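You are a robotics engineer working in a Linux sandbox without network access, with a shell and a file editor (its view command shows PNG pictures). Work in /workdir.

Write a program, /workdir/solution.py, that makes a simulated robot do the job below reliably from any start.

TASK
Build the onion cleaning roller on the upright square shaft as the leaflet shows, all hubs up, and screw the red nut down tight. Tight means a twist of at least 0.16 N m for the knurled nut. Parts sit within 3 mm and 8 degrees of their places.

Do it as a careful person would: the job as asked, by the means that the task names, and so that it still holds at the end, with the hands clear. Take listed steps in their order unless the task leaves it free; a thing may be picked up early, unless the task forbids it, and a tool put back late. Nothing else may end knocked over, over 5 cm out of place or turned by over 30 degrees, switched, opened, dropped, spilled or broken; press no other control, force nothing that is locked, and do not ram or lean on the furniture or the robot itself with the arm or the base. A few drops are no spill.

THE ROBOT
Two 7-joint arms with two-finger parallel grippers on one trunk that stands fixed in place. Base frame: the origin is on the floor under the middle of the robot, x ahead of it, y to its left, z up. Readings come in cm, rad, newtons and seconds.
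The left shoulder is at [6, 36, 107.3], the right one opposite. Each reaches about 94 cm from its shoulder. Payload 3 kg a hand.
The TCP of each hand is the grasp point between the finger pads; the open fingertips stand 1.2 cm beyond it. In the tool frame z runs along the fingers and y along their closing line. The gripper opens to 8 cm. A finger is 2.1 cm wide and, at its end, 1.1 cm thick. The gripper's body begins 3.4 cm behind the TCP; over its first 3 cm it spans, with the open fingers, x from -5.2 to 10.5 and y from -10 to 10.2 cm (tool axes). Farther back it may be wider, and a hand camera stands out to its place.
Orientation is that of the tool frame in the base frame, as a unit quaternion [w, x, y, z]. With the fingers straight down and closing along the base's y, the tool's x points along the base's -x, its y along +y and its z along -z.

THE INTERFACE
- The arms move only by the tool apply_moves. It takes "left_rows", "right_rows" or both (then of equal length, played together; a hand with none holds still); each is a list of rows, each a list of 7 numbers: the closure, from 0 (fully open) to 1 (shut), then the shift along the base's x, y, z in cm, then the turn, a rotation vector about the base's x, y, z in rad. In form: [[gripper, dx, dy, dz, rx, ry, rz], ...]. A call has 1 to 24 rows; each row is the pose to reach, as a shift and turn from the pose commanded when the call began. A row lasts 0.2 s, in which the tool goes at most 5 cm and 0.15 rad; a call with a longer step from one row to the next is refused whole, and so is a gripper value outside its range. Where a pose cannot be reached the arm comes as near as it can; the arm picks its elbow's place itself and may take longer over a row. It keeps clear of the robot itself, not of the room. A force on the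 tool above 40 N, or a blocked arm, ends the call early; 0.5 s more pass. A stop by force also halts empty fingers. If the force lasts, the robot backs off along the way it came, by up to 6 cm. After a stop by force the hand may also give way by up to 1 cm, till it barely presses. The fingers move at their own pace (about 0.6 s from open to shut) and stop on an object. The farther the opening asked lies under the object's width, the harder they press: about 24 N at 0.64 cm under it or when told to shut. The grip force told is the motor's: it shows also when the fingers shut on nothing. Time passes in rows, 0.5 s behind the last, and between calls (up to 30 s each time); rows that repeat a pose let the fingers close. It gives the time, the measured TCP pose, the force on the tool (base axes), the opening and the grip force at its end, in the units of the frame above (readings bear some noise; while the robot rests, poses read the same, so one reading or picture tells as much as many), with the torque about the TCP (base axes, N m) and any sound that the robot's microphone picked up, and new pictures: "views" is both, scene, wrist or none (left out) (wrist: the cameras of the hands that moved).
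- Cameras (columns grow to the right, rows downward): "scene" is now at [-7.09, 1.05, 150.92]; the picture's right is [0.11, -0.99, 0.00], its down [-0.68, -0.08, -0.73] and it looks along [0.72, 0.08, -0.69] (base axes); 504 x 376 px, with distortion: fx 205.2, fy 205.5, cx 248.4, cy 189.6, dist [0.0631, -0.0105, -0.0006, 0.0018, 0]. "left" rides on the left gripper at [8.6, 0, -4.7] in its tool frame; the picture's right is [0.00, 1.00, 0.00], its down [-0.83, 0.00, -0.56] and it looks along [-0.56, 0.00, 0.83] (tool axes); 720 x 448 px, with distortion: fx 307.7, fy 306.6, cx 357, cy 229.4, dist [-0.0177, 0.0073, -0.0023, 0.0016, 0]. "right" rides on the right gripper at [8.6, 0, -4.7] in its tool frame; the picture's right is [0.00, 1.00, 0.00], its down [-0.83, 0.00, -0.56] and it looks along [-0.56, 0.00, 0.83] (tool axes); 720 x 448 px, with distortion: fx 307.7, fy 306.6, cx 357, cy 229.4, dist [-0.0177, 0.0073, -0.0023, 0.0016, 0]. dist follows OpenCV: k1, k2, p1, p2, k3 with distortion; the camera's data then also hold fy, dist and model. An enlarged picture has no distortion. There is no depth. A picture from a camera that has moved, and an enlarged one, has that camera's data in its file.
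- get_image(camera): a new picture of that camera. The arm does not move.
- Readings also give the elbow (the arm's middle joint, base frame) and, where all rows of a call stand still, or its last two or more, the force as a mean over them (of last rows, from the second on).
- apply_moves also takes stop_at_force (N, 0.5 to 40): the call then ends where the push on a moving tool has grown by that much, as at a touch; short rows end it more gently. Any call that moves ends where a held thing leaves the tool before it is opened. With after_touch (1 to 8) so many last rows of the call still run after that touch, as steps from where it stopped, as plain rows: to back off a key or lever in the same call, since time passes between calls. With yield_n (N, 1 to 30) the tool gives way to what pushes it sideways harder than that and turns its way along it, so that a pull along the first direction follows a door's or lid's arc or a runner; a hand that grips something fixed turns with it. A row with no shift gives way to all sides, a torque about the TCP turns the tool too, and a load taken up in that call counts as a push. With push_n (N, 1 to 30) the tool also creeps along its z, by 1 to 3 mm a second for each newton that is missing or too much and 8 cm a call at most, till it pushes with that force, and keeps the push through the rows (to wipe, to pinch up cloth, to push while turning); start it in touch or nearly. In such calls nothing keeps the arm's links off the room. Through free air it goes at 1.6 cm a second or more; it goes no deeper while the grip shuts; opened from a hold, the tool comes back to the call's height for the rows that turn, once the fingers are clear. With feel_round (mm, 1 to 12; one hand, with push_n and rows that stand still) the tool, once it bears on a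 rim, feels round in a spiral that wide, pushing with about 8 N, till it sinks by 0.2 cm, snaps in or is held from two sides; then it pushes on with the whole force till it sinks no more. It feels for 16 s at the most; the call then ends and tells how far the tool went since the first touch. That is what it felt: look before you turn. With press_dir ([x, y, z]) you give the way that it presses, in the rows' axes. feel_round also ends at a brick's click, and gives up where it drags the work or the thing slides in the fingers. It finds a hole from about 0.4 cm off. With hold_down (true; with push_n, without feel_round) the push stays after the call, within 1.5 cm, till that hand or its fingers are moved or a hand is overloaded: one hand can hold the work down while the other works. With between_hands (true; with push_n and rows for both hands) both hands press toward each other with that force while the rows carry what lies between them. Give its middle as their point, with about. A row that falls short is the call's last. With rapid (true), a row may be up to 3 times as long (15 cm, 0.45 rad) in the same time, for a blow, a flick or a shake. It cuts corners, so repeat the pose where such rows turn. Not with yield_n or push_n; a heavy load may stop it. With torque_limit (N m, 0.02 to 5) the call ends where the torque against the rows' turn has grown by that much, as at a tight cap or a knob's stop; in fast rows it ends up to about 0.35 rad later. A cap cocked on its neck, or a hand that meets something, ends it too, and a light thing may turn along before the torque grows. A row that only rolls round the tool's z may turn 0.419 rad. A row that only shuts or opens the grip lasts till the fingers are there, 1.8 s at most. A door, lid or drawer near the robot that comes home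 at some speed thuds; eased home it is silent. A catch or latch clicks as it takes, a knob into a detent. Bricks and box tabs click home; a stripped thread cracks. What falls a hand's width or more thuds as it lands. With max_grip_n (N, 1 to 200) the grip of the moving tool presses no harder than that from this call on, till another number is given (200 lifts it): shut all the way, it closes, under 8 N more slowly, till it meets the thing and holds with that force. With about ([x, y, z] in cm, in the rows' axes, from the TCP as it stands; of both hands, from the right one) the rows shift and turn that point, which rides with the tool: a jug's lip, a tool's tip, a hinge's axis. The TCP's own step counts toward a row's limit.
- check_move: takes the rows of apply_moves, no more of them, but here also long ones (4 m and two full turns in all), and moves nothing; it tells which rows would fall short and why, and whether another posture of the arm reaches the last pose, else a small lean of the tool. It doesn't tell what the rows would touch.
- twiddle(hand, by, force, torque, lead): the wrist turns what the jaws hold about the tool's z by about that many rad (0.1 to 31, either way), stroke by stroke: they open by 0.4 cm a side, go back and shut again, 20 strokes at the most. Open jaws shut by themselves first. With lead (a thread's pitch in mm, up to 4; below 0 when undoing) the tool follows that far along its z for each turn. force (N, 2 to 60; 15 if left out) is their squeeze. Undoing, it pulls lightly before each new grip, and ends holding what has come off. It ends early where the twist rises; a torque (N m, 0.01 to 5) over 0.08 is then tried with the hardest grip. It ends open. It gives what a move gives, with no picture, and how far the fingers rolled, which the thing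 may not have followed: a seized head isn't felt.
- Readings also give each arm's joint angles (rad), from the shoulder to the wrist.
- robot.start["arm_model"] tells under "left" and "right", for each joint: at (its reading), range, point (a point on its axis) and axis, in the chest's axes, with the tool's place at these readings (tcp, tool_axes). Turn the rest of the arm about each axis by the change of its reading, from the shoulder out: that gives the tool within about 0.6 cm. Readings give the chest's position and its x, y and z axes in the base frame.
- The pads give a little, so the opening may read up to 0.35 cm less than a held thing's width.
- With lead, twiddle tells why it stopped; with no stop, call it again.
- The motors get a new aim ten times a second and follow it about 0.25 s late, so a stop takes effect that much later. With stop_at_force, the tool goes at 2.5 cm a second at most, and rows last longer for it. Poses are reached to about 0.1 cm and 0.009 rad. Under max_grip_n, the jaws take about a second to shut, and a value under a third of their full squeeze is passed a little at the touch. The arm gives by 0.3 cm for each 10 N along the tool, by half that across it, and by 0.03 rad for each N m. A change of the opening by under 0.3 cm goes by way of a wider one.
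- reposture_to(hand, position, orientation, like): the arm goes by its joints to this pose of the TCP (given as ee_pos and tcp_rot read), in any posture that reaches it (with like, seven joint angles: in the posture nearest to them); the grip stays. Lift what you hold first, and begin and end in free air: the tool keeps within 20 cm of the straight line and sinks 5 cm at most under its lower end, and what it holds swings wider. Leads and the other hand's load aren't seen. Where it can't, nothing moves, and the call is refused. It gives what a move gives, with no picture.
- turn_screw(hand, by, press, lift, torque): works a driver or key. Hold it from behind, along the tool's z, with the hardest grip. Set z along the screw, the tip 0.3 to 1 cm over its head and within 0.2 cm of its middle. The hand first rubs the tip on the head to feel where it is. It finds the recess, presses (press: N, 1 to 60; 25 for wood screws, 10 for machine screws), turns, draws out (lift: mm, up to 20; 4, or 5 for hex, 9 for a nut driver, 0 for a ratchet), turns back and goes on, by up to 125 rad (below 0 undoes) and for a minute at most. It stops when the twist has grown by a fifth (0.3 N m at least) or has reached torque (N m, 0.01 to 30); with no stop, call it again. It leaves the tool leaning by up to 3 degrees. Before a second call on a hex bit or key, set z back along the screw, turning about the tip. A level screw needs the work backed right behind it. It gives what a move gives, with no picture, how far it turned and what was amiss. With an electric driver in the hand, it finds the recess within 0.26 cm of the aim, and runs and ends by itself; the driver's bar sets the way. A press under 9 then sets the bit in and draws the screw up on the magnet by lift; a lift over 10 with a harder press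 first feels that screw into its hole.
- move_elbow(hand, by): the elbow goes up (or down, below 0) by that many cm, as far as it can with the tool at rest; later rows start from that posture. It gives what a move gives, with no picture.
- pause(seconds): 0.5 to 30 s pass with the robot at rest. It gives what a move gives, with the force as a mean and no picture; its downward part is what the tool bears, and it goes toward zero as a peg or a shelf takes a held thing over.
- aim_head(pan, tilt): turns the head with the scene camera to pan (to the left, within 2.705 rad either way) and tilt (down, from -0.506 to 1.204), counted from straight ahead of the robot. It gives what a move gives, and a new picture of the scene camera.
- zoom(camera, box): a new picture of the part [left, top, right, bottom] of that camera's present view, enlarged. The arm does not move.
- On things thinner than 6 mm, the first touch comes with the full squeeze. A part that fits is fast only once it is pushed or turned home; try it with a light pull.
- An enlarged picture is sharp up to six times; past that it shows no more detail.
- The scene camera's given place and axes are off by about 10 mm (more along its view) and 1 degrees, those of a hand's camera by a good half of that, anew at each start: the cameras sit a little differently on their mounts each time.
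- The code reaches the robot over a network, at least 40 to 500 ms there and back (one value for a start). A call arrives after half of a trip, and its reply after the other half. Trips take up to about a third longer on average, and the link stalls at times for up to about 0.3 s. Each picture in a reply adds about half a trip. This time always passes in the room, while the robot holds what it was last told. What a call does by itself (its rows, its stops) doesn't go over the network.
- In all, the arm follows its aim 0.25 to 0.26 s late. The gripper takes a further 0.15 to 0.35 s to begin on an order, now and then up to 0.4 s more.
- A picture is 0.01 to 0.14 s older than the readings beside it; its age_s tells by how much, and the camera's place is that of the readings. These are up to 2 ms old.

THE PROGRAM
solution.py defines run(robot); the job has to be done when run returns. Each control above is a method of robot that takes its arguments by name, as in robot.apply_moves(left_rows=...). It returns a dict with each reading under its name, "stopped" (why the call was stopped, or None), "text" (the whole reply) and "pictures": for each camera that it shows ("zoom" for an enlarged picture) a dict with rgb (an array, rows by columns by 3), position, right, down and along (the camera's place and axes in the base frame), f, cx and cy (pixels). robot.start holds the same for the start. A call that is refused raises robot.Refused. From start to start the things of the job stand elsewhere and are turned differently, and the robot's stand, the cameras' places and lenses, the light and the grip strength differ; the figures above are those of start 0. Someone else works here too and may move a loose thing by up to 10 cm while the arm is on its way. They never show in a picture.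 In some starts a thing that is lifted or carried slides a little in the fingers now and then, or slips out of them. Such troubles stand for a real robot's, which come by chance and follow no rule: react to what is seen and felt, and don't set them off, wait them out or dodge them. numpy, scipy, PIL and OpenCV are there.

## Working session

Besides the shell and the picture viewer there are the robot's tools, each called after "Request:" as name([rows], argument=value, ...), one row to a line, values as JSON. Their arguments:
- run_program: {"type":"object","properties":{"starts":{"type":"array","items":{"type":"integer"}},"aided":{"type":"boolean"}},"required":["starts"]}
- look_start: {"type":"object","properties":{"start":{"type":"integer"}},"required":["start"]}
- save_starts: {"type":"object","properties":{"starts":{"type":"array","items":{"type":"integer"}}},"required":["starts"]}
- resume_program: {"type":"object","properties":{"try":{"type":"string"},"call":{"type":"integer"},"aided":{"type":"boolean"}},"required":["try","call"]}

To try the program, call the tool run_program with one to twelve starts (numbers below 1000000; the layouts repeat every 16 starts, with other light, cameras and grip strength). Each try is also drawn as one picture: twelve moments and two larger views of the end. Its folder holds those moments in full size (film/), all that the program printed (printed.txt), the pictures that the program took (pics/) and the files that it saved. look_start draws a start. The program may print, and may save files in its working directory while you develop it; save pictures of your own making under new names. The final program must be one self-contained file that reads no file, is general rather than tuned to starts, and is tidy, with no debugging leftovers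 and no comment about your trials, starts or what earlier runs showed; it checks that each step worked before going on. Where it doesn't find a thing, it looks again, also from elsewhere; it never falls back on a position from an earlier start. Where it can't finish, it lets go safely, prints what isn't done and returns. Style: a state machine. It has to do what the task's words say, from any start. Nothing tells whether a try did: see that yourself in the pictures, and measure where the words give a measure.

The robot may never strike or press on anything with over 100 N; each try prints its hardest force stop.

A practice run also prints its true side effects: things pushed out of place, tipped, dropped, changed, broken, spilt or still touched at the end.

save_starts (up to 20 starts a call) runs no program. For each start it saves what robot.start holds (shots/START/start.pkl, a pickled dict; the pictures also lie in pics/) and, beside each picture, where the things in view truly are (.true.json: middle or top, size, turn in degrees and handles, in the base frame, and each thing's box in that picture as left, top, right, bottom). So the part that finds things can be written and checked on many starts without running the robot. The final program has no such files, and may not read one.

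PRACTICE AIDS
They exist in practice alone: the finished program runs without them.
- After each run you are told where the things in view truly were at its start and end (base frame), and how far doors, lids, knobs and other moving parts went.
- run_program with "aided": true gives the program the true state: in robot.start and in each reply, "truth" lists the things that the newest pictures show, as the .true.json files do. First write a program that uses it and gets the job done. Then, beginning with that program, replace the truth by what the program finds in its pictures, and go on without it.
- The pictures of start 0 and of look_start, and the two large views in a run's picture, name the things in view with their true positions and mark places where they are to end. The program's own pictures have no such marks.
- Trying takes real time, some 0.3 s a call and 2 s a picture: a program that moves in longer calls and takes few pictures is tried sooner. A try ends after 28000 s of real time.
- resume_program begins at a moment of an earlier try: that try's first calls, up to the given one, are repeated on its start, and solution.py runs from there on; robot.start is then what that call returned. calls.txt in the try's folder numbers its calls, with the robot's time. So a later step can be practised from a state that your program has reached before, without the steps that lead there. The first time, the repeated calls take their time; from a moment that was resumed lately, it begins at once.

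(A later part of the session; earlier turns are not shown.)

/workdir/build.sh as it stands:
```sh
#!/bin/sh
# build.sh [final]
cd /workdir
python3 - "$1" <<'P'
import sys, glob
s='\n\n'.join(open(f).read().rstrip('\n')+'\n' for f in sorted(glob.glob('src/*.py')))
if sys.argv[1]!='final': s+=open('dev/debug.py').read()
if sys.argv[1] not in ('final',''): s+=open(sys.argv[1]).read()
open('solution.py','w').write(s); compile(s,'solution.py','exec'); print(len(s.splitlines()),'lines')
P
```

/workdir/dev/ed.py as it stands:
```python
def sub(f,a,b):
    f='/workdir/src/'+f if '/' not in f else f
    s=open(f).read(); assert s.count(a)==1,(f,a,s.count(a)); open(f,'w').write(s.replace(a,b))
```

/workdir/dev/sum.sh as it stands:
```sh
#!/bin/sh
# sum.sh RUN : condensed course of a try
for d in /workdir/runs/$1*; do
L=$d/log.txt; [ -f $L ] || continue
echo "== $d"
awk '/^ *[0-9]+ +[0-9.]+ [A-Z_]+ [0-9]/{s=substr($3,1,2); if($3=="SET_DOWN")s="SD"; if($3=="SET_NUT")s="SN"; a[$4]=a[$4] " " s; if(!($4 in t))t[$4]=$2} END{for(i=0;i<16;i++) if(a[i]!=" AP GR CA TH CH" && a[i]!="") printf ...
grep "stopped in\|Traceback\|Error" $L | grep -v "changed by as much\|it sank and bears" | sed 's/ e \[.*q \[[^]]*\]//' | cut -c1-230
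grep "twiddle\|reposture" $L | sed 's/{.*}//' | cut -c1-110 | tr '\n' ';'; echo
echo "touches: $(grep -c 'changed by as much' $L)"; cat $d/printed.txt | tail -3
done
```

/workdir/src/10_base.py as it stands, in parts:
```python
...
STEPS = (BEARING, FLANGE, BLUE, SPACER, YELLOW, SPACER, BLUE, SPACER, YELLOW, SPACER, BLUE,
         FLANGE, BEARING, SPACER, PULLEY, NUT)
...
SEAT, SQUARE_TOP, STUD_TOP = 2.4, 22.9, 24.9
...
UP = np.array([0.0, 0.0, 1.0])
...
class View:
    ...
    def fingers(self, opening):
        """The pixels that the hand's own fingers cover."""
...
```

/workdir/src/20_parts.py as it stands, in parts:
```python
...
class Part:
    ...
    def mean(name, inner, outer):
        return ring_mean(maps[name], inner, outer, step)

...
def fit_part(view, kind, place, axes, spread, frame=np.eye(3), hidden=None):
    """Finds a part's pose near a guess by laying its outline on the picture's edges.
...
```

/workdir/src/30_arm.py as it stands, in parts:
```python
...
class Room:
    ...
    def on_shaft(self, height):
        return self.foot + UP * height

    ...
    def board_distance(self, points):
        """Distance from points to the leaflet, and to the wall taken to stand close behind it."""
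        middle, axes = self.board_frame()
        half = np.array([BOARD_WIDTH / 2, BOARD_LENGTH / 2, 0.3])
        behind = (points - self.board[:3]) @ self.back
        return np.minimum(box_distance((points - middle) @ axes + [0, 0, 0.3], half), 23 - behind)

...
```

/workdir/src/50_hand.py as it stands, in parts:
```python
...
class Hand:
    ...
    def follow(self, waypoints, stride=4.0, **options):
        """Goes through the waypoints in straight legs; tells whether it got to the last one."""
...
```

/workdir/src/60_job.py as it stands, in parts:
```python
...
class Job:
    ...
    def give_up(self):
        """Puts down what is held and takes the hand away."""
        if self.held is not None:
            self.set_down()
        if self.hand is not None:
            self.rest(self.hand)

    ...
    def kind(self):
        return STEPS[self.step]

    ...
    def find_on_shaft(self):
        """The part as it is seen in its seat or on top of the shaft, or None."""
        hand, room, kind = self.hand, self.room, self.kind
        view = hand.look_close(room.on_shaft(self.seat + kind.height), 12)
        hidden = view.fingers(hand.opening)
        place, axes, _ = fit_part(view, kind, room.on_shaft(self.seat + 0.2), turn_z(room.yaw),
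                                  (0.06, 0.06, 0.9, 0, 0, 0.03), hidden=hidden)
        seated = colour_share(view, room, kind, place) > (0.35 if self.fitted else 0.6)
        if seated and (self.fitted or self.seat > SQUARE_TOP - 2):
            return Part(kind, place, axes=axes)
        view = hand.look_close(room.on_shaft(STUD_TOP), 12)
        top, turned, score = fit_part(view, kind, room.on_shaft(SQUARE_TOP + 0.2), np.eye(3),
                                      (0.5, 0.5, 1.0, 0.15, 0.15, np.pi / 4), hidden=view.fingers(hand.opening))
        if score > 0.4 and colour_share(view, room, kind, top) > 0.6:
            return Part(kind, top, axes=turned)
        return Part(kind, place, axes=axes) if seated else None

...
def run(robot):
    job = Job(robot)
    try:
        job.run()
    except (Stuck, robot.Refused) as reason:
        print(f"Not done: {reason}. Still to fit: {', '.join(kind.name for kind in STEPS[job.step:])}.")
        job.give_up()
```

View /workdir/runs/017_start30/film.png

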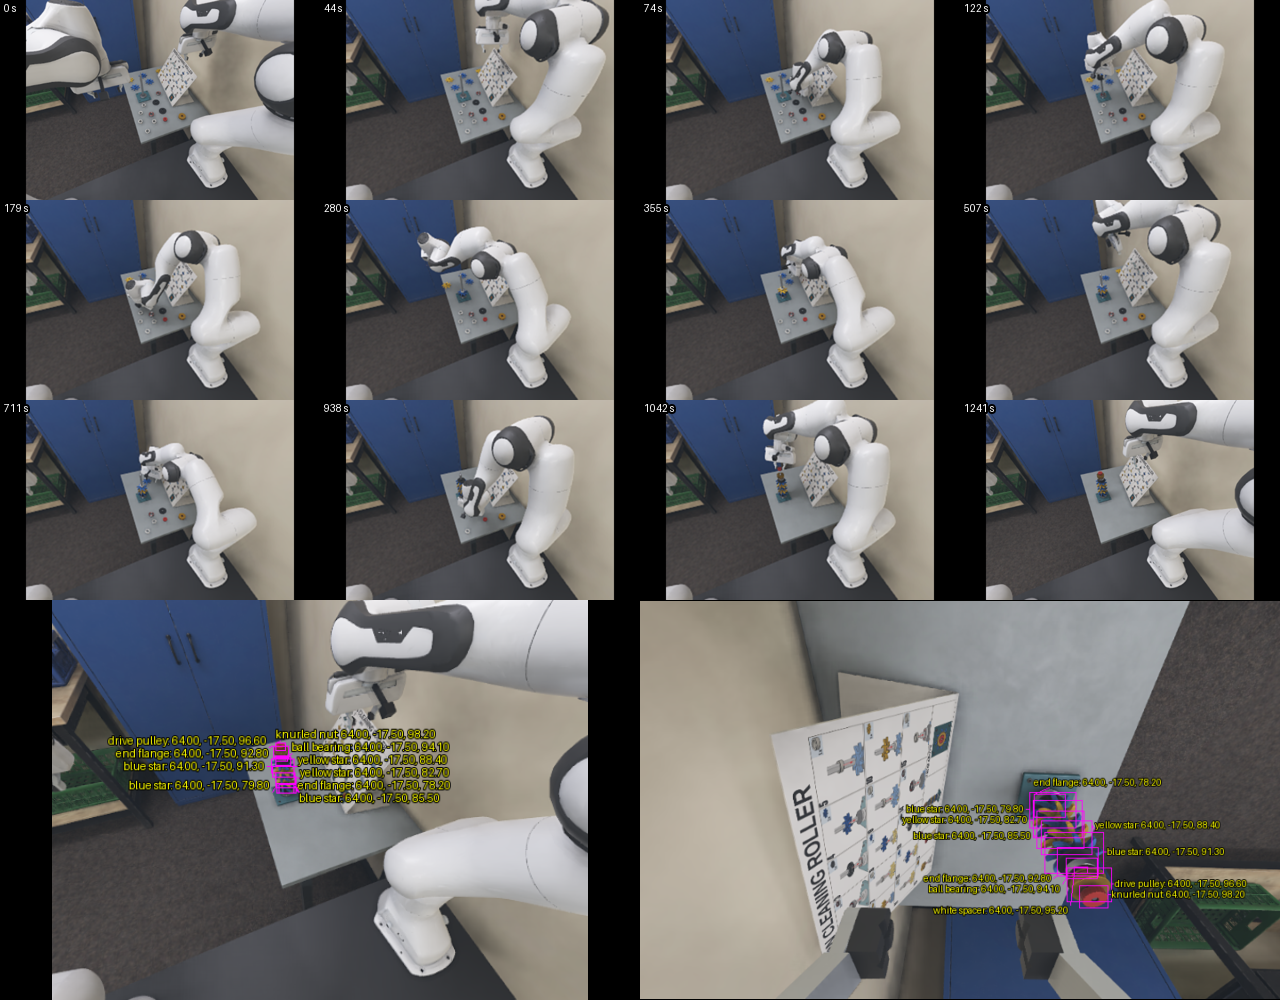

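```bash
cd /workdir; for r in 017_start15 012_start8; do grep -B5 -A9 "left the tool" runs/$r/log.txt | grep -v "plan " | sed 's/ e \[[^]]*\]//; s/ q \[[^]]*\]//' | cut -c1-250; done; grep -h "fit end flange\|fit yellow" runs/017_start15/log.txt | head -12
```

```text
  59  170.9    move left 8 {'stop_at_force': 6} [79.98, 7.67, 76.11] F [-0.4, -0.4, -0.4] w 4.41  
  60  172.9    move left 1 {} [79.98, 7.7, 76.12] F [-0.5, 0.3, -0.1] w 2.86  
  61  174.6    move left 4 {} [78.66, 6.02, 78.95] F [-0.3, 0.0, 0.3] w 2.86  
  61  174.6 CARRY 1 end flange
  62  177.9    move left 17 {} [73.97, 9.58, 104.48] F [-0.3, 0.7, 1.1] w 0.0 stopped in row 12 (left hand): the held thing left the tool; the commanded pose is now the measured one thud
  62  177.9 CARRY 1 end flange
  63  179.5    move left 1 {} [73.98, 9.38, 104.21] F [-0.4, 0.0, -0.2] w 4.43  
  63  179.5 CHECK 1 end flange
  64  181.1    move left 4 {} [74.0, 9.28, 105.26] F [-0.2, 0.4, -0.4] w 4.43  
  65  183.7    move left 8 {} [67.47, 13.88, 105.34] F [0.6, -0.3, 0.0] w 4.43  
  66  183.7   fit end flange place [67.51 14.12 77.41] moved [ 0.06  0.06 -0.36] turn [0.   0.   2.16] score 0.33 1.7
  66  183.7   colour 0.2674316
  67  183.7   fit end flange place [67.76 14.29 96.07] moved [ 0.3   0.23 -1.  ] turn [-1.11  1.16 -1.28] score 0.23 1.2
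--
 128  355.3    move left 7 {'stop_at_force': 6} [63.54, 38.89, 76.13] F [0.9, 0.9, 0.1] w 4.61  
 129  357.3    move left 1 {} [63.54, 38.89, 76.13] F [0.5, -0.1, 1.2] w 3.09  
 130  359.1    move left 4 {} [63.6, 38.85, 79.75] F [0.5, 0.5, -0.6] w 3.09  
 130  359.1 CARRY 4 yellow star
 131  361.4    move left 20 {} [63.38, 38.85, 99.61] F [-0.9, -0.4, 1.7] w 0.0 stopped in row 7 (left hand): the held thing left the tool; the commanded pose is now the measured one 
 131  361.4 CARRY 4 yellow star
 132  363.4    move left 1 {} [63.44, 38.82, 99.43] F [-0.3, 0.1, 0.4] w 4.62  
 132  363.4 CHECK 4 yellow star
 133  365.3    move left 5 {} [63.46, 38.72, 105.21] F [-0.2, -0.2, -0.5] w 4.62  
 134  368.3    move left 10 {} [67.41, 14.16, 105.49] F [0.1, -0.2, 1.1] w 4.62  
 135  368.3   fit yellow star place [67.4  14.   81.07] moved [-0.05 -0.06 -0.9 ] turn [ 0.    0.   -5.96] score 0.23 1.7
 135  368.3   colour 0.0
 136  368.3   fit yellow star place [66.86 14.56 98.08] moved [-0.6   0.49  1.01] turn [-0.3   6.55  4.26] score 0.15 1.7
  47  117.2    move right 8 {'stop_at_force': 6} [72.07, -10.32, 75.42] F [0.5, 0.1, -0.7] w 5.58  
  48  118.5    move right 1 {} [72.07, -10.32, 75.43] F [0.9, 0.4, 0.2] w 4.05  
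  49  120.0    move right 4 {} [71.87, -10.3, 78.99] F [0.7, 0.1, -0.7] w 4.05  
  49  120.0 CARRY 0 ball bearing
  50  122.7    move right 17 {} [71.9, -10.07, 104.2] F [0.6, 0.3, -1.0] w 0.02 stopped in row 10 (right hand): the held thing left the tool; the commanded pose is now the measured one thud
  50  122.7 CARRY 0 ball bearing
  51  124.0    move right 1 {} [71.92, -9.99, 104.32] F [-0.3, -0.2, 0.4] w 5.57  
  51  124.0 CHECK 0 ball bearing
  52  125.5    move right 4 {} [71.93, -9.9, 105.49] F [0.3, -0.5, -0.2] w 5.57  
  53  127.7    move right 7 {} [67.51, 4.14, 105.43] F [0.7, 0.2, 0.1] w 5.57  
  54  127.7   fit ball bearing place [67.52  4.01 77.28] moved [0.   0.06 0.68] turn [0. 0. 0.] score 0.16 1.2
  54  127.7   colour 0.0
  55  127.7   fit ball bearing place [67.93  3.47 96.34] moved [ 0.41 -0.49 -0.76] turn [-7.26  8.59  0.  ] score 0.21 1.3
  57  163.5   fit end flange place [80.1   7.95 73.97] moved [-0.13 -0.13  0.  ] turn [  0.     0.   -14.97] score 0.65 1.9
  66  183.7   fit end flange place [67.51 14.12 77.41] moved [ 0.06  0.06 -0.36] turn [0.   0.   2.16] score 0.33 1.7
  67  183.7   fit end flange place [67.76 14.29 96.07] moved [ 0.3   0.23 -1.  ] turn [-1.11  1.16 -1.28] score 0.23 1.2
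  82  231.9   fit end flange place [78.92  6.62 73.97] moved [-0.01  0.06  0.  ] turn [ 0.    0.   -9.96] score 0.68 1.8
  88  246.4   fit end flange place [ 67.41  14.12 100.87] moved [0.02 0.06 0.24] turn [ 0.92 -0.96  1.27] score 0.52 1.5
  95  262.2   fit end flange place [67.47 14.08 77.91] moved [0.01 0.01 0.13] turn [ 0.    0.   -1.64] score 0.40 1.5
 126  348.0   fit yellow star place [63.53 38.91 73.97] moved [ 0.13 -0.2   0.  ] turn [ 0.   0.  -8.1] score 0.74 2.2
 135  368.3   fit yellow star place [67.4  14.   81.07] moved [-0.05 -0.06 -0.9 ] turn [ 0.    0.   -5.96] score 0.23 1.7
 136  368.3   fit yellow star place [66.86 14.56 98.08] moved [-0.6   0.49  1.01] turn [-0.3   6.55  4.26] score 0.15 1.7
 148  411.1   fit yellow star place [63.67 38.94 73.97] moved [-0.17  0.04  0.  ] turn [ 0.    0.   17.59] score 0.74 1.9
 154  427.4   fit yellow star place [ 67.54  14.05 100.77] moved [ 0.17 -0.04  0.12] turn [ 0.03 -0.41 -0.4 ] score 0.48 1.9
 160  441.6   fit yellow star place [67.39 14.09 81.96] moved [-0.06  0.02 -0.01] turn [0.   0.   0.43] score 0.62 1.7
```

```bash
cd /workdir; ./build.sh final; awk 'length>108{print FILENAME":"FNR": "length}' src/*.py; python3 -m pyflakes solution.py 2>&1 | head; python3 -m pycodestyle --max-line-length=110 solution.py 2>&1 | head; awk 'length>108' src/*.py
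```

```text
1494 lines
src/10_base.py:247: 118
src/40_plan.py:101: 111
src/60_job.py:197: 112
src/60_job.py:340: 111
src/60_job.py:386: 109
src/60_job.py:481: 113
python3.13: No module named pyflakes
python3.13: No module named pycodestyle
    ends = max(((one, other) for one in spots for other in spots), key=lambda pair: np.linalg.norm(pair[0] - pair[1]))
        spare = np.minimum(room.board_distance(centres) - self.board_gap, np.where(bulk, height - 1.0, np.inf))
                                      (0.5, 0.5, 1.0, 0.15, 0.15, np.pi / 4), hidden=view.fingers(hand.opening))
        spots = [room.middle + deep * room.back + side * wide * np.cross(room.back, UP) for side in (-1, 0, 1)]
        if hand.follow(way[:2]) and all(hand.follow([pose], 0.5, stop_at_force=6) for pose in (near, above)):
        if hand.opening > self.opening - 0.5 or np.abs((upright - hand.pose) * [1, 1, 0.3, 5, 5, 5]).max() > 0.2:
```

```bash
cd /workdir; PYTHONPATH=dev python3 - <<'E'
from ed import sub
sub('10_base.py','''    ends = max(((one, other) for one in spots for other in spots), key=lambda pair: np.linalg.norm(pair[0] - pair[1]))
    arms = spots - np.mean(ends, 0)
''','''    diagonal = max(((one, other) for one in spots for other in spots),
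                   key=lambda pair: np.linalg.norm(pair[0] - pair[1]))
    arms = spots - np.mean(diagonal, 0)
''')
sub('40_plan.py','''        spare = np.minimum(room.board_distance(centres) - self.board_gap, np.where(bulk, height - 1.0, np.inf))
''','''        spare = np.where(bulk, height - 1.0, np.inf)
        spare = np.minimum(spare, room.board_distance(centres) - self.board_gap)
''')
sub('60_job.py','''        top, turned, score = fit_part(view, kind, room.on_shaft(SQUARE_TOP + 0.2), np.eye(3),
                                      (0.5, 0.5, 1.0, 0.15, 0.15, np.pi / 4), hidden=view.fingers(hand.opening))
''','''        hidden = view.fingers(hand.opening)
        top, turned, score = fit_part(view, kind, room.on_shaft(SQUARE_TOP + 0.2), np.eye(3),
                                      (0.5, 0.5, 1.0, 0.15, 0.15, np.pi / 4), hidden=hidden)
''')
sub('60_job.py','''        spots = [room.middle + deep * room.back + side * wide * np.cross(room.back, UP) for side in (-1, 0, 1)]
''','''        spots = room.middle + deep * room.back + np.outer((-wide, 0, wide), np.cross(room.back, UP))
''')
sub('60_job.py','''        if hand.follow(way[:2]) and all(hand.follow([pose], 0.5, stop_at_force=6) for pose in (near, above)):
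''','''        if hand.follow(way[:2]) and hand.follow([near, above], 0.5, stop_at_force=6):
''')
sub('60_job.py','''        if hand.opening > self.opening - 0.5 or np.abs((upright - hand.pose) * [1, 1, 0.3, 5, 5, 5]).max() > 0.2:
''','''        askew = np.abs((upright - hand.pose) * [1, 1, 0.3, 5, 5, 5]).max() > 0.2
        if askew or hand.opening > self.opening - 0.5:
''')
sub('60_job.py','''        print(f"Not done: {reason}. Still to fit: {', '.join(kind.name for kind in STEPS[job.step:])}.")
        job.give_up()
''','''        print(f"Not done: {reason}. Still to fit: {', '.join(kind.name for kind in STEPS[job.step:])}.")
        with suppress(robot.Refused):
            job.give_up()
''')
E
grep -n "row's line" -B3 -A3 src/50_hand.py; grep -h "stopped in" runs/017*/log.txt | sed 's/.*stopped in/stopped in/' | sed 's/row [0-9]*/row N/' | sort | uniq -c
```

```text
52-            self.pose = self.pose + (self.measured - self.pose) / self.readings
53-        else:
54-            self.reset()
55:        if "row's line" in (reply["stopped"] or ""):
56-            line = poses[-1] - start
57-            self.pose = start + line * ((self.measured - start)[:3] @ line[:3]) / (line[:3] @ line[:3])
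58-        return reached
      1 stopped in row N (left hand): it sank and bears again, or is held from two sides; the commanded pose is now the measured one 
      1 stopped in row N (left hand): the force on the tool changed by as much as was asked; the commanded pose now lies on the row's line, as far along as the tool got 
      1 stopped in row N (left hand): the held thing left the tool; the commanded pose is now the measured one 
      1 stopped in row N (left hand): the held thing left the tool; the commanded pose is now the measured one thud
      1 stopped in row N (right hand): it sank and bears again, or is held from two sides; the commanded pose is now the measured one 
      1 stopped in row N (right hand): the force on the tool changed by as much as was asked; the commanded pose now lies on the row's line, as far along as the tool got 
```

```bash
cd /workdir; PYTHONPATH=dev python3 - <<'E'
from ed import sub
sub('60_job.py','''        if hand.follow(way[:2]) and hand.follow([near, above], 0.5, stop_at_force=6):
''','''        if (hand.follow(way[:2]) and hand.follow([near], 0.5, stop_at_force=6)
                and hand.follow([above], 0.5, stop_at_force=6)):
''')
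E
./build.sh
```

```text
1588 lines
```

Request:
run_program(starts=[9,4,13,11], aided=true)

```text
start 9: the program ran to its end; ended at 1023 s after 316 calls; force stops 0; side effects: none; picture: runs/018_start9/film.png
truly, at the start (base frame, cm): ball bearing middle [70.5, -7.1, 74.6], turned -86.0 degrees; end flange middle [80.3, -3.9, 74.6], turned -87.0 degrees; blue star middle [62.5, 16.7, 74.9], turned -78.0 degrees; white spacer middle [60.4, -8.0, 74.5], turned -89.0 degrees; yellow star middle [62.7, 28.5, 74.9], turned -89.0 degrees; white spacer middle [59.8, -14.2, 74.5], turned -99.0 degrees; blue star middle [74.6, 30.0, 74.9], turned -94.0 degrees; white spacer middle [63.2, -20.4, 74.5], turned -65.0 degrees; yellow star middle [91.6, 34.3, 74.9], turned -75.0 degrees; white spacer middle [60.7, -28.2, 74.5], turned -83.0 degrees; blue star middle [81.0, 7.2, 74.9], turned -68.0 degrees; end flange middle [77.8, -13.4, 74.6], turned -80.0 degrees; ball bearing middle [69.2, -16.3, 74.6], turned -81.0 degrees; white spacer middle [76.2, -22.8, 74.5], turned -94.0 degrees; drive pulley middle [86.0, -26.0, 74.8], turned -63.0 degrees; knurled nut middle [74.4, -29.6, 74.8], turned 67.0 degrees
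truly, at the end (base frame, cm): ball bearing middle [67.5, 4.1, 77.0], turned -75.0 degrees; end flange middle [67.5, 4.0, 78.2], turned -89.0 degrees; blue star middle [67.5, 4.0, 79.8], turned -90.0 degrees; white spacer middle [67.5, 4.0, 81.2], turned -89.0 degrees; yellow star middle [67.5, 4.0, 82.7], turned -90.0 degrees; white spacer middle [67.5, 4.0, 84.1], turned -77.0 degrees; blue star middle [67.5, 4.0, 91.3], turned -90.0 degrees; white spacer middle [67.5, 4.0, 87.0], turned -43.0 degrees; yellow star middle [67.5, 4.0, 88.4], turned -89.0 degrees; white spacer middle [67.5, 4.0, 95.2], turned -61.0 degrees; blue star middle [67.5, 4.0, 85.5], turned -90.0 degrees; end flange middle [67.5, 4.0, 92.8], turned -90.0 degrees; ball bearing middle [67.5, 4.0, 94.1], turned -58.0 degrees; white spacer middle [67.4, 4.0, 89.9], turned -75.0 degrees; drive pulley middle [67.5, 4.0, 96.6], turned 0.0 degrees; knurled nut middle [67.5, 4.0, 98.2], turned 96.0 degrees
calls 316 sim 1022.9 real 947 cpu 139

start 4: the program ran to its end; ended at 931 s after 307 calls; force stops 0; side effects: none; picture: runs/018_start4/film.png
truly, at the start (base frame, cm): ball bearing middle [69.5, -8.4, 74.6], turned -95.0 degrees; end flange middle [80.6, -4.8, 74.6], turned -79.0 degrees; blue star middle [62.9, 17.9, 74.9], turned -77.0 degrees; white spacer middle [58.5, -1.8, 74.5], turned -100.0 degrees; yellow star middle [63.3, 34.4, 74.9], turned -77.0 degrees; white spacer middle [63.2, -14.8, 74.5], turned -109.0 degrees; blue star middle [75.1, 31.0, 74.9], turned -77.0 degrees; white spacer middle [58.4, -21.3, 74.5], turned -101.0 degrees; yellow star middle [89.0, 34.9, 74.9], turned -92.0 degrees; white spacer middle [60.1, -28.1, 74.5],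 turned -86.0 degrees; blue star middle [78.6, 19.7, 74.9], turned -89.0 degrees; end flange middle [80.0, -20.0, 74.6], turned -102.0 degrees; ball bearing middle [71.5, -17.4, 74.6], turned -65.0 degrees; white spacer middle [70.2, -27.3, 74.5], turned -116.0 degrees; drive pulley middle [90.8, -24.3, 74.8], turned -101.0 degrees; knurled nut middle [82.4, -27.8, 74.8], turned 58.0 degrees
truly, at the end (base frame, cm): ball bearing middle [67.5, 4.1, 77.0], turned -95.0 degrees; end flange middle [67.5, 4.0, 78.2], turned -90.0 degrees; blue star middle [67.5, 4.1, 79.8], turned -90.0 degrees; white spacer middle [67.4, 4.0, 81.2], turned -100.0 degrees; yellow star middle [67.5, 4.0, 82.7], turned -90.0 degrees; white spacer middle [67.5, 4.1, 84.1], turned -86.0 degrees; blue star middle [67.5, 4.0, 91.3], turned -90.0 degrees; white spacer middle [67.6, 4.0, 87.0], turned -76.0 degrees; yellow star middle [67.5, 4.0, 88.4], turned -90.0 degrees; white spacer middle [67.5, 4.0, 95.2], turned -63.0 degrees; blue star middle [67.5, 4.0, 85.5], turned -90.0 degrees; end flange middle [67.5, 4.1, 92.8], turned -89.0 degrees; ball bearing middle [67.4, 4.0, 94.1], turned -42.0 degrees; white spacer middle [67.5, 4.0, 89.9], turned -94.0 degrees; drive pulley middle [67.5, 4.1, 96.6], turned -90.0 degrees; knurled nut middle [67.5, 4.0, 98.2], turned 170.0 degrees
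calls 307 sim 931.1 real 893 cpu 127

start 13: the program ran to its end; ended at 1031 s after 298 calls; force stops 0; side effects: none; picture: runs/018_start13/film.png
truly, at the start (base frame, cm): ball bearing middle [69.9, -10.5, 74.6], turned -84.0 degrees; end flange middle [78.1, -3.6, 74.6], turned -123.0 degrees; blue star middle [62.6, 17.3, 74.9], turned -80.0 degrees; white spacer middle [60.3, -7.0, 74.5], turned -114.0 degrees; yellow star middle [61.4, 29.1, 74.9], turned -87.0 degrees; white spacer middle [61.7, -13.3, 74.5], turned -107.0 degrees; blue star middle [76.1, 33.1, 74.9], turned -88.0 degrees; white spacer middle [61.0, -20.4, 74.5], turned -98.0 degrees; yellow star middle [90.6, 31.3, 74.9], turned -73.0 degrees; white spacer middle [58.4, -29.6, 74.5], turned -111.0 degrees; blue star middle [75.9, 21.3, 74.9], turned -77.0 degrees; end flange middle [79.9, -16.8, 74.6], turned -78.0 degrees; ball bearing middle [69.0, -17.6, 74.6], turned -70.0 degrees; white spacer middle [70.2, -26.7, 74.5], turned -97.0 degrees; drive pulley middle [88.5, -25.7, 74.8], turned -113.0 degrees; knurled nut middle [76.2, -24.3, 74.8], turned 96.0 degrees
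truly, at the end (base frame, cm): ball bearing middle [67.5, 4.0, 77.0], turned -53.0 degrees; end flange middle [67.5, 4.0, 78.2], turned -90.0 degrees; blue star middle [67.5, 4.0, 79.8], turned -90.0 degrees; white spacer middle [67.5, 3.9, 81.2], turned -104.0 degrees; yellow star middle [67.5, 4.0, 82.7], turned -90.0 degrees; white spacer middle [67.5, 4.0, 84.1], turned -84.0 degrees; blue star middle [67.5, 4.0, 91.3], turned -90.0 degrees; white spacer middle [67.5, 4.0, 87.0], turned -77.0 degrees; yellow star middle [67.5, 4.0, 88.4], turned -90.0 degrees; white spacer middle [67.5, 4.0, 95.2], turned -89.0 degrees; blue star middle [67.5, 4.0, 85.5], turned -90.0 degrees; end flange middle [67.5, 4.0, 92.8], turned -92.0 degrees; ball bearing middle [67.4, 4.0, 94.1], turned -47.0 degrees; white spacer middle [67.5, 3.9, 89.9], turned -74.0 degrees; drive pulley middle [67.5, 4.0, 96.6], turned -91.0 degrees; knurled nut middle [67.5, 4.0, 98.2], turned 119.0 degrees
calls 298 sim 1030.7 real 943 cpu 126

start 11: the program ran to its end; ended at 866 s after 299 calls; force stops 0; side effects: none; picture: runs/018_start11/film.png
truly, at the start (base frame, cm): ball bearing middle [72.8, -7.5, 74.6], turned -89.0 degrees; end flange middle [81.4, -2.2, 74.6], turned -94.0 degrees; blue star middle [62.9, 17.6, 74.9], turned -70.0 degrees; white spacer middle [64.8, -7.2, 74.5], turned -80.0 degrees; yellow star middle [63.7, 34.0, 74.9], turned -93.0 degrees; white spacer middle [58.9, -14.7, 74.5], turned -80.0 degrees; blue star middle [75.4, 31.9, 74.9], turned -77.0 degrees; white spacer middle [61.2, -20.7, 74.5], turned -94.0 degrees; yellow star middle [92.7, 34.3, 74.9], turned -85.0 degrees; white spacer middle [62.5, -29.0, 74.5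], turned -88.0 degrees; blue star middle [77.5, 20.4, 74.9], turned -95.0 degrees; end flange middle [81.3, -15.7, 74.6], turned -122.0 degrees; ball bearing middle [70.2, -17.8, 74.6], turned -103.0 degrees; white spacer middle [68.9, -28.8, 74.5], turned -127.0 degrees; drive pulley middle [89.5, -26.9, 74.8], turned -110.0 degrees; knurled nut middle [79.5, -27.0, 74.8], turned 121.0 degrees
truly, at the end (base frame, cm): ball bearing middle [67.5, 4.0, 77.0], turned -83.0 degrees; end flange middle [67.5, 4.0, 78.2], turned -90.0 degrees; blue star middle [67.5, 4.0, 79.8], turned -90.0 degrees; white spacer middle [67.5, 4.0, 81.2], turned -80.0 degrees; yellow star middle [67.5, 4.0, 82.7], turned -90.0 degrees; white spacer middle [67.5, 4.1, 84.1], turned -58.0 degrees; blue star middle [67.5, 4.0, 91.3], turned -90.0 degrees; white spacer middle [67.5, 4.0, 87.0], turned -73.0 degrees; yellow star middle [67.5, 4.0, 88.4], turned -180.0 degrees; white spacer middle [67.5, 4.0, 95.2], turned -66.0 degrees; blue star middle [67.5, 4.0, 85.5], turned -90.0 degrees; end flange middle [67.5, 4.0, 92.8], turned -91.0 degrees; ball bearing middle [67.5, 4.0, 94.1], turned -81.0 degrees; white spacer middle [67.5, 4.0, 89.9], turned -105.0 degrees; drive pulley middle [67.5, 4.0, 96.6], turned -90.0 degrees; knurled nut middle [67.5, 4.0, 98.2], turned 144.0 degrees
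calls 299 sim 865.9 real 833 cpu 121
```

```bash
cd /workdir; dev/sum.sh 018 | cut -c1-330
```

```text
== /workdir/runs/018_start11
0(0): FI SU AP GR CA TH CH | 5(276): AP AP GR CA TH CH | 15(662): AP GR CA SN TI CH | 
  70  165.7    reposture_to  None t: 165.7; 221  531.5    reposture_to  None t: 531.5; 292  764.1    twiddle  None t: 764.1 | fingers rolled: 20.42 | strokes: 7; 293  829.7    twiddle  None t: 829.7 | fingers rolled: 15.708 | strokes: 6; 294  855.8    twiddle  the twist at the wrist rose to the torque asked for t: 855.8 | finger
touches: 2
calls 299 sim 865.9 real 833 cpu 121
== /workdir/runs/018_start13
0(0): FI SU AP GR CA TH CH | 15(792): AP GR CA SN TI CH | 
  71  204.0    reposture_to  None t: 204.0; 291  909.4    twiddle  None t: 909.4 | fingers rolled: 20.769 | strokes: 7; 292  977.6    twiddle  None t: 977.6 | fingers rolled: 15.533 | strokes: 6; 293 1018.2    twiddle  the twist at the wrist rose to the torque asked for t: 1018.2 | fingers rolled: 3.665 ;
touches: 1
calls 298 sim 1030.7 real 943 cpu 126
== /workdir/runs/018_start4
0(0): FI SU AP GR CA TH CH | 14(616): AP AP DR AP GR CA TH CH | 15(704): AP GR CA SN TI CH | 
 216  519.3    reposture_to  None t: 519.3; 300  798.8    twiddle  None t: 798.8 | fingers rolled: 20.42 | strokes: 7; 301  863.6    twiddle  None t: 863.6 | fingers rolled: 15.708 | strokes: 6; 302  921.2    twiddle  the twist at the wrist rose to the torque asked for t: 921.2 | fingers rolled: 6.353 |;
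touches: 1
calls 307 sim 931.1 real 893 cpu 127
== /workdir/runs/018_start9
0(0): FI SU AP GR CA TH CH | 6(343): AP GR CA CH SU AP GR CA TH CH | 15(799): AP GR CA SN TI CH | 
 297  811.7    reposture_to  None t: 811.7; 309  909.0    twiddle  None t: 909.0 | fingers rolled: 17.453 | strokes: 7; 310  973.9    twiddle  None t: 973.9 | fingers rolled: 15.708 | strokes: 6; 311 1011.5    twiddle  the twist at the wrist rose to the torque asked for t: 1011.5 | fingers rolled: 4.555 ;
touches: 2
calls 316 sim 1022.9 real 947 cpu 139
```

```bash
cd /workdir; awk '/APPROACH 6/{c++} c==1' runs/018_start9/log.txt | grep -v "plan " | sed 's/ e \[[^]]*\]//; s/ q \[[^]]*\]//' | cut -c1-220 | head -16; echo; awk '/APPROACH 5/{c++} c>=1&&c<=2' runs/018_start11/log.txt | grep -v "plan " | sed 's/ e \[[^]]*\]//; s/ q \[[^]]*\]//' | cut -c1-220 | head -14; grep "changed by as much" -B3 -A2 runs/018_start11/log.txt runs/018_start9/log.txt | sed 's/ q \[[^]]*\]//' | cut -c1-250
```

```text
 128  343.6 APPROACH 6 blue star
 129  350.3    move right 14 {} [54.86, -36.27, 116.91] F [-0.5, 0.5, 0.5] w 4.38  
 130  352.4    move right 6 {} [43.81, -36.05, 116.6] F [-0.3, -0.2, 0.4] w 4.38  
 131  357.5    move left 20 {} [81.56, 11.15, 93.3] F [0.5, 0.3, -1.1] w 4.55  
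 132  359.6    move left 6 {} [81.15, 11.06, 82.55] F [0.2, -0.1, -0.7] w 4.55  
 133  359.6   parts [('blue', 81.1, 7.0, 0.88)] 0.2
 133  359.6   fit blue star place [81.02  7.07 73.99] moved [-0.11  0.06  0.  ] turn [ 0.    0.   21.59] score 0.76 2.3
 133  359.6 GRIP 6 blue star
 134  364.9    move left 5 {} [81.05, 8.43, 78.63] F [0.4, 0.0, -0.5] w 4.55  
 135  367.2    move left 7 {'stop_at_force': 6} [80.96, 7.23, 76.54] F [0.5, 0.6, -1.3] w 4.55  
 136  369.3    move left 1 {} [80.96, 7.24, 76.53] F [-1.1, -0.4, -0.1] w 3.05  
 137  371.0    move left 4 {} [81.02, 9.32, 79.39] F [0.0, -0.2, 0.1] w 0.0  
 137  371.0 CARRY 6 blue star
 138  372.8    move left 1 {} [81.02, 9.3, 79.38] F [-0.6, 0.2, -0.4] w 4.58  
 138  372.8 CHECK 6 blue star
 139  375.7    move left 10 {} [81.06, 9.33, 105.42] F [-1.4, 0.7, 0.4] w 4.58  

 118  276.9 APPROACH 5 white spacer
 119  284.2    move left 15 {} [53.84, 14.49, 82.42] F [0.1, 0.0, -0.2] w 4.33  
 120  284.2   parts [] 0.2
 120  284.2 APPROACH 5 white spacer
 121  289.9    move left 17 {} [54.95, 36.12, 116.54] F [0.4, 0.3, -0.5] w 4.33  
 122  291.8    move left 6 {} [43.98, 36.06, 116.43] F [0.0, 0.1, 0.1] w 4.33  
 123  296.1    move right 18 {} [59.06, -14.6, 82.38] F [0.0, 0.4, -0.4] w 4.43  
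 124  296.1   parts [('white', 58.7, -14.7, 0.92), ('white', 61.0, -20.6, 0.92)] 0.2
 124  296.1   fit white spacer place [ 58.82 -14.67  74.01] moved [ 0.11 -0.    0.  ] turn [0. 0. 0.] score 0.79 1.1
 124  296.1 GRIP 5 white spacer
 125  299.6    move right 5 {} [58.8, -14.66, 77.9] F [0.8, -0.5, 0.3] w 4.43  
 126  301.9    move right 8 {'stop_at_force': 6} [58.82, -14.69, 75.42] F [1.0, 0.0, -0.1] w 4.43  
 127  303.7    move right 1 {} [58.82, -14.69, 75.43] F [0.0, 0.0, 0.1] w 2.85  
 128  305.1    move right 4 {} [58.78, -14.64, 78.93] F [-0.3, 0.0, -0.7] w 2.85  
runs/018_start11/log.txt- 231  554.3 THREAD 11 end flange
runs/018_start11/log.txt- 232  557.7    move right 4 {} [67.44, 4.08, 101.91] e [-0.03 -0.07  0.   -0.06 -0.06  0.11] F [-0.2, -0.4, -0.4] w 2.87  
runs/018_start11/log.txt- 233  559.6    move right 6 {'stop_at_force': 6} [67.51, 4.08, 99.72] e [ 0.04 -0.07 -0.    0.    0.04 -0.36] F [0.3, -1.4, -0.7] w 2.87  
runs/018_start11/log.txt: 234  561.9    move right 15 {'stop_at_force': 8} [67.47, 4.09, 98.77] e [-0.   -0.06  0.   -0.11  0.06 -0.37] F [-0.5, 0.1, -0.1] w 2.87 stopped in row 8 (right hand): the force on the tool changed by as much as was asked; t
runs/018_start11/log.txt- 235  564.8    move right 11 {'stop_at_force': 8} [67.44, 4.05, 96.45] e [-0.03 -0.09  0.03 -0.1   0.17 -0.26] F [-2.1, -2.1, 0.4] w 2.87  
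runs/018_start11/log.txt- 236  565.8    move right 1 {} [67.43, 4.05, 96.44] e [-0.04 -0.09  0.02 -0.08 -0.41 -0.36] F [0.8, 0.2, 0.6] w 4.33  
--
runs/018_start11/log.txt- 288  684.7    plan 15 / 19 (0.56, array([67.54,  4.13, 96.17,  3.41, -0.  ,  0.01]))
runs/018_start11/log.txt- 288  684.7 SET_NUT 15 knurled nut
runs/018_start11/log.txt- 289  687.7    move right 4 {} [67.5, 4.12, 101.65] e [-0.04 -0.04 -0.04  0.12 -0.41 -0.25] F [-0.1, 0.0, 1.0] w 3.03  
runs/018_start11/log.txt: 290  690.9    move right 20 {'stop_at_force': 3} [67.59, 4.07, 100.43] e [ 0.05 -0.09  0.    0.12 -0.41 -0.25] F [0.3, 0.5, -0.4] w 3.03 stopped in row 13 (right hand): the force on the tool changed by as much as was asked; 
runs/018_start11/log.txt- 291  695.5    move right 5 {'push_n': 6, 'press_dir': [0, 0, -1], 'feel_round': 4} [67.6, 4.02, 99.93] e [0. 0. 0. 0. 0. 0.] F [0.0, -1.2, 0.1] w 3.05 stopped in row 5 (right hand): it sank and bears again, or is held from t
runs/018_start11/log.txt- 291  695.5 TIGHTEN 15 knurled nut
--
runs/018_start9/log.txt- 122  330.9 THREAD 5 white spacer
runs/018_start9/log.txt- 123  334.5    move right 4 {} [67.41, 3.72, 101.58] e [ 0.01  0.09  0.16 -0.09 -0.06 -0.15] F [0.0, -0.3, -0.1] w 2.88  
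runs/018_start9/log.txt- 124  336.6    move right 6 {'stop_at_force': 6} [67.36, 3.64, 99.12] e [-0.04  0.01  0.03 -0.09 -0.06 -0.15] F [-0.2, 0.0, 0.7] w 2.88  
runs/018_start9/log.txt: 125  339.7    move right 13 {'stop_at_force': 8} [67.34, 3.9, 97.02] e [-0.06  0.27  0.    0.46 -0.44  0.1 ] F [2.2, 3.6, -1.4] w 2.88 stopped in row 11 (right hand): the force on the tool changed by as much as was asked; the
runs/018_start9/log.txt- 126  341.4    move right 1 {} [67.34, 3.91, 96.98] e [-0.06  0.28 -0.04  0.31 -0.39 -0.05] F [0.0, 0.2, 0.0] w 4.38  thud
runs/018_start9/log.txt- 126  341.4 CHECK 5 white spacer
--
runs/018_start9/log.txt- 306  835.3    plan 14 / 19 (0.45, array([67.38,  3.78, 96.2 ,  0.55,  0.01,  0.03]))
runs/018_start9/log.txt- 306  835.3 SET_NUT 15 knurled nut
runs/018_start9/log.txt- 307  838.9    move right 4 {} [67.36, 3.93, 101.82] e [-0.    0.1   0.16 -0.28 -0.11 -0.41] F [-0.2, 0.1, 0.3] w 3.13  
runs/018_start9/log.txt: 308  843.2    move right 20 {'stop_at_force': 3} [67.33, 3.89, 99.84] e [-0.03  0.06  0.   -0.14 -0.18 -0.27] F [1.6, 3.3, -1.1] w 3.13 stopped in row 17 (right hand): the force on the tool changed by as much as was asked; th
runs/018_start9/log.txt- 308  843.2 TIGHTEN 15 knurled nut
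runs/018_start9/log.txt- 309  909.0    twiddle {'hand': 'right', 'by': 31, 'lead': 1.25, 'torque': 0.26} None t: 909.0 | fingers rolled: 17.453 | strokes: 7
```

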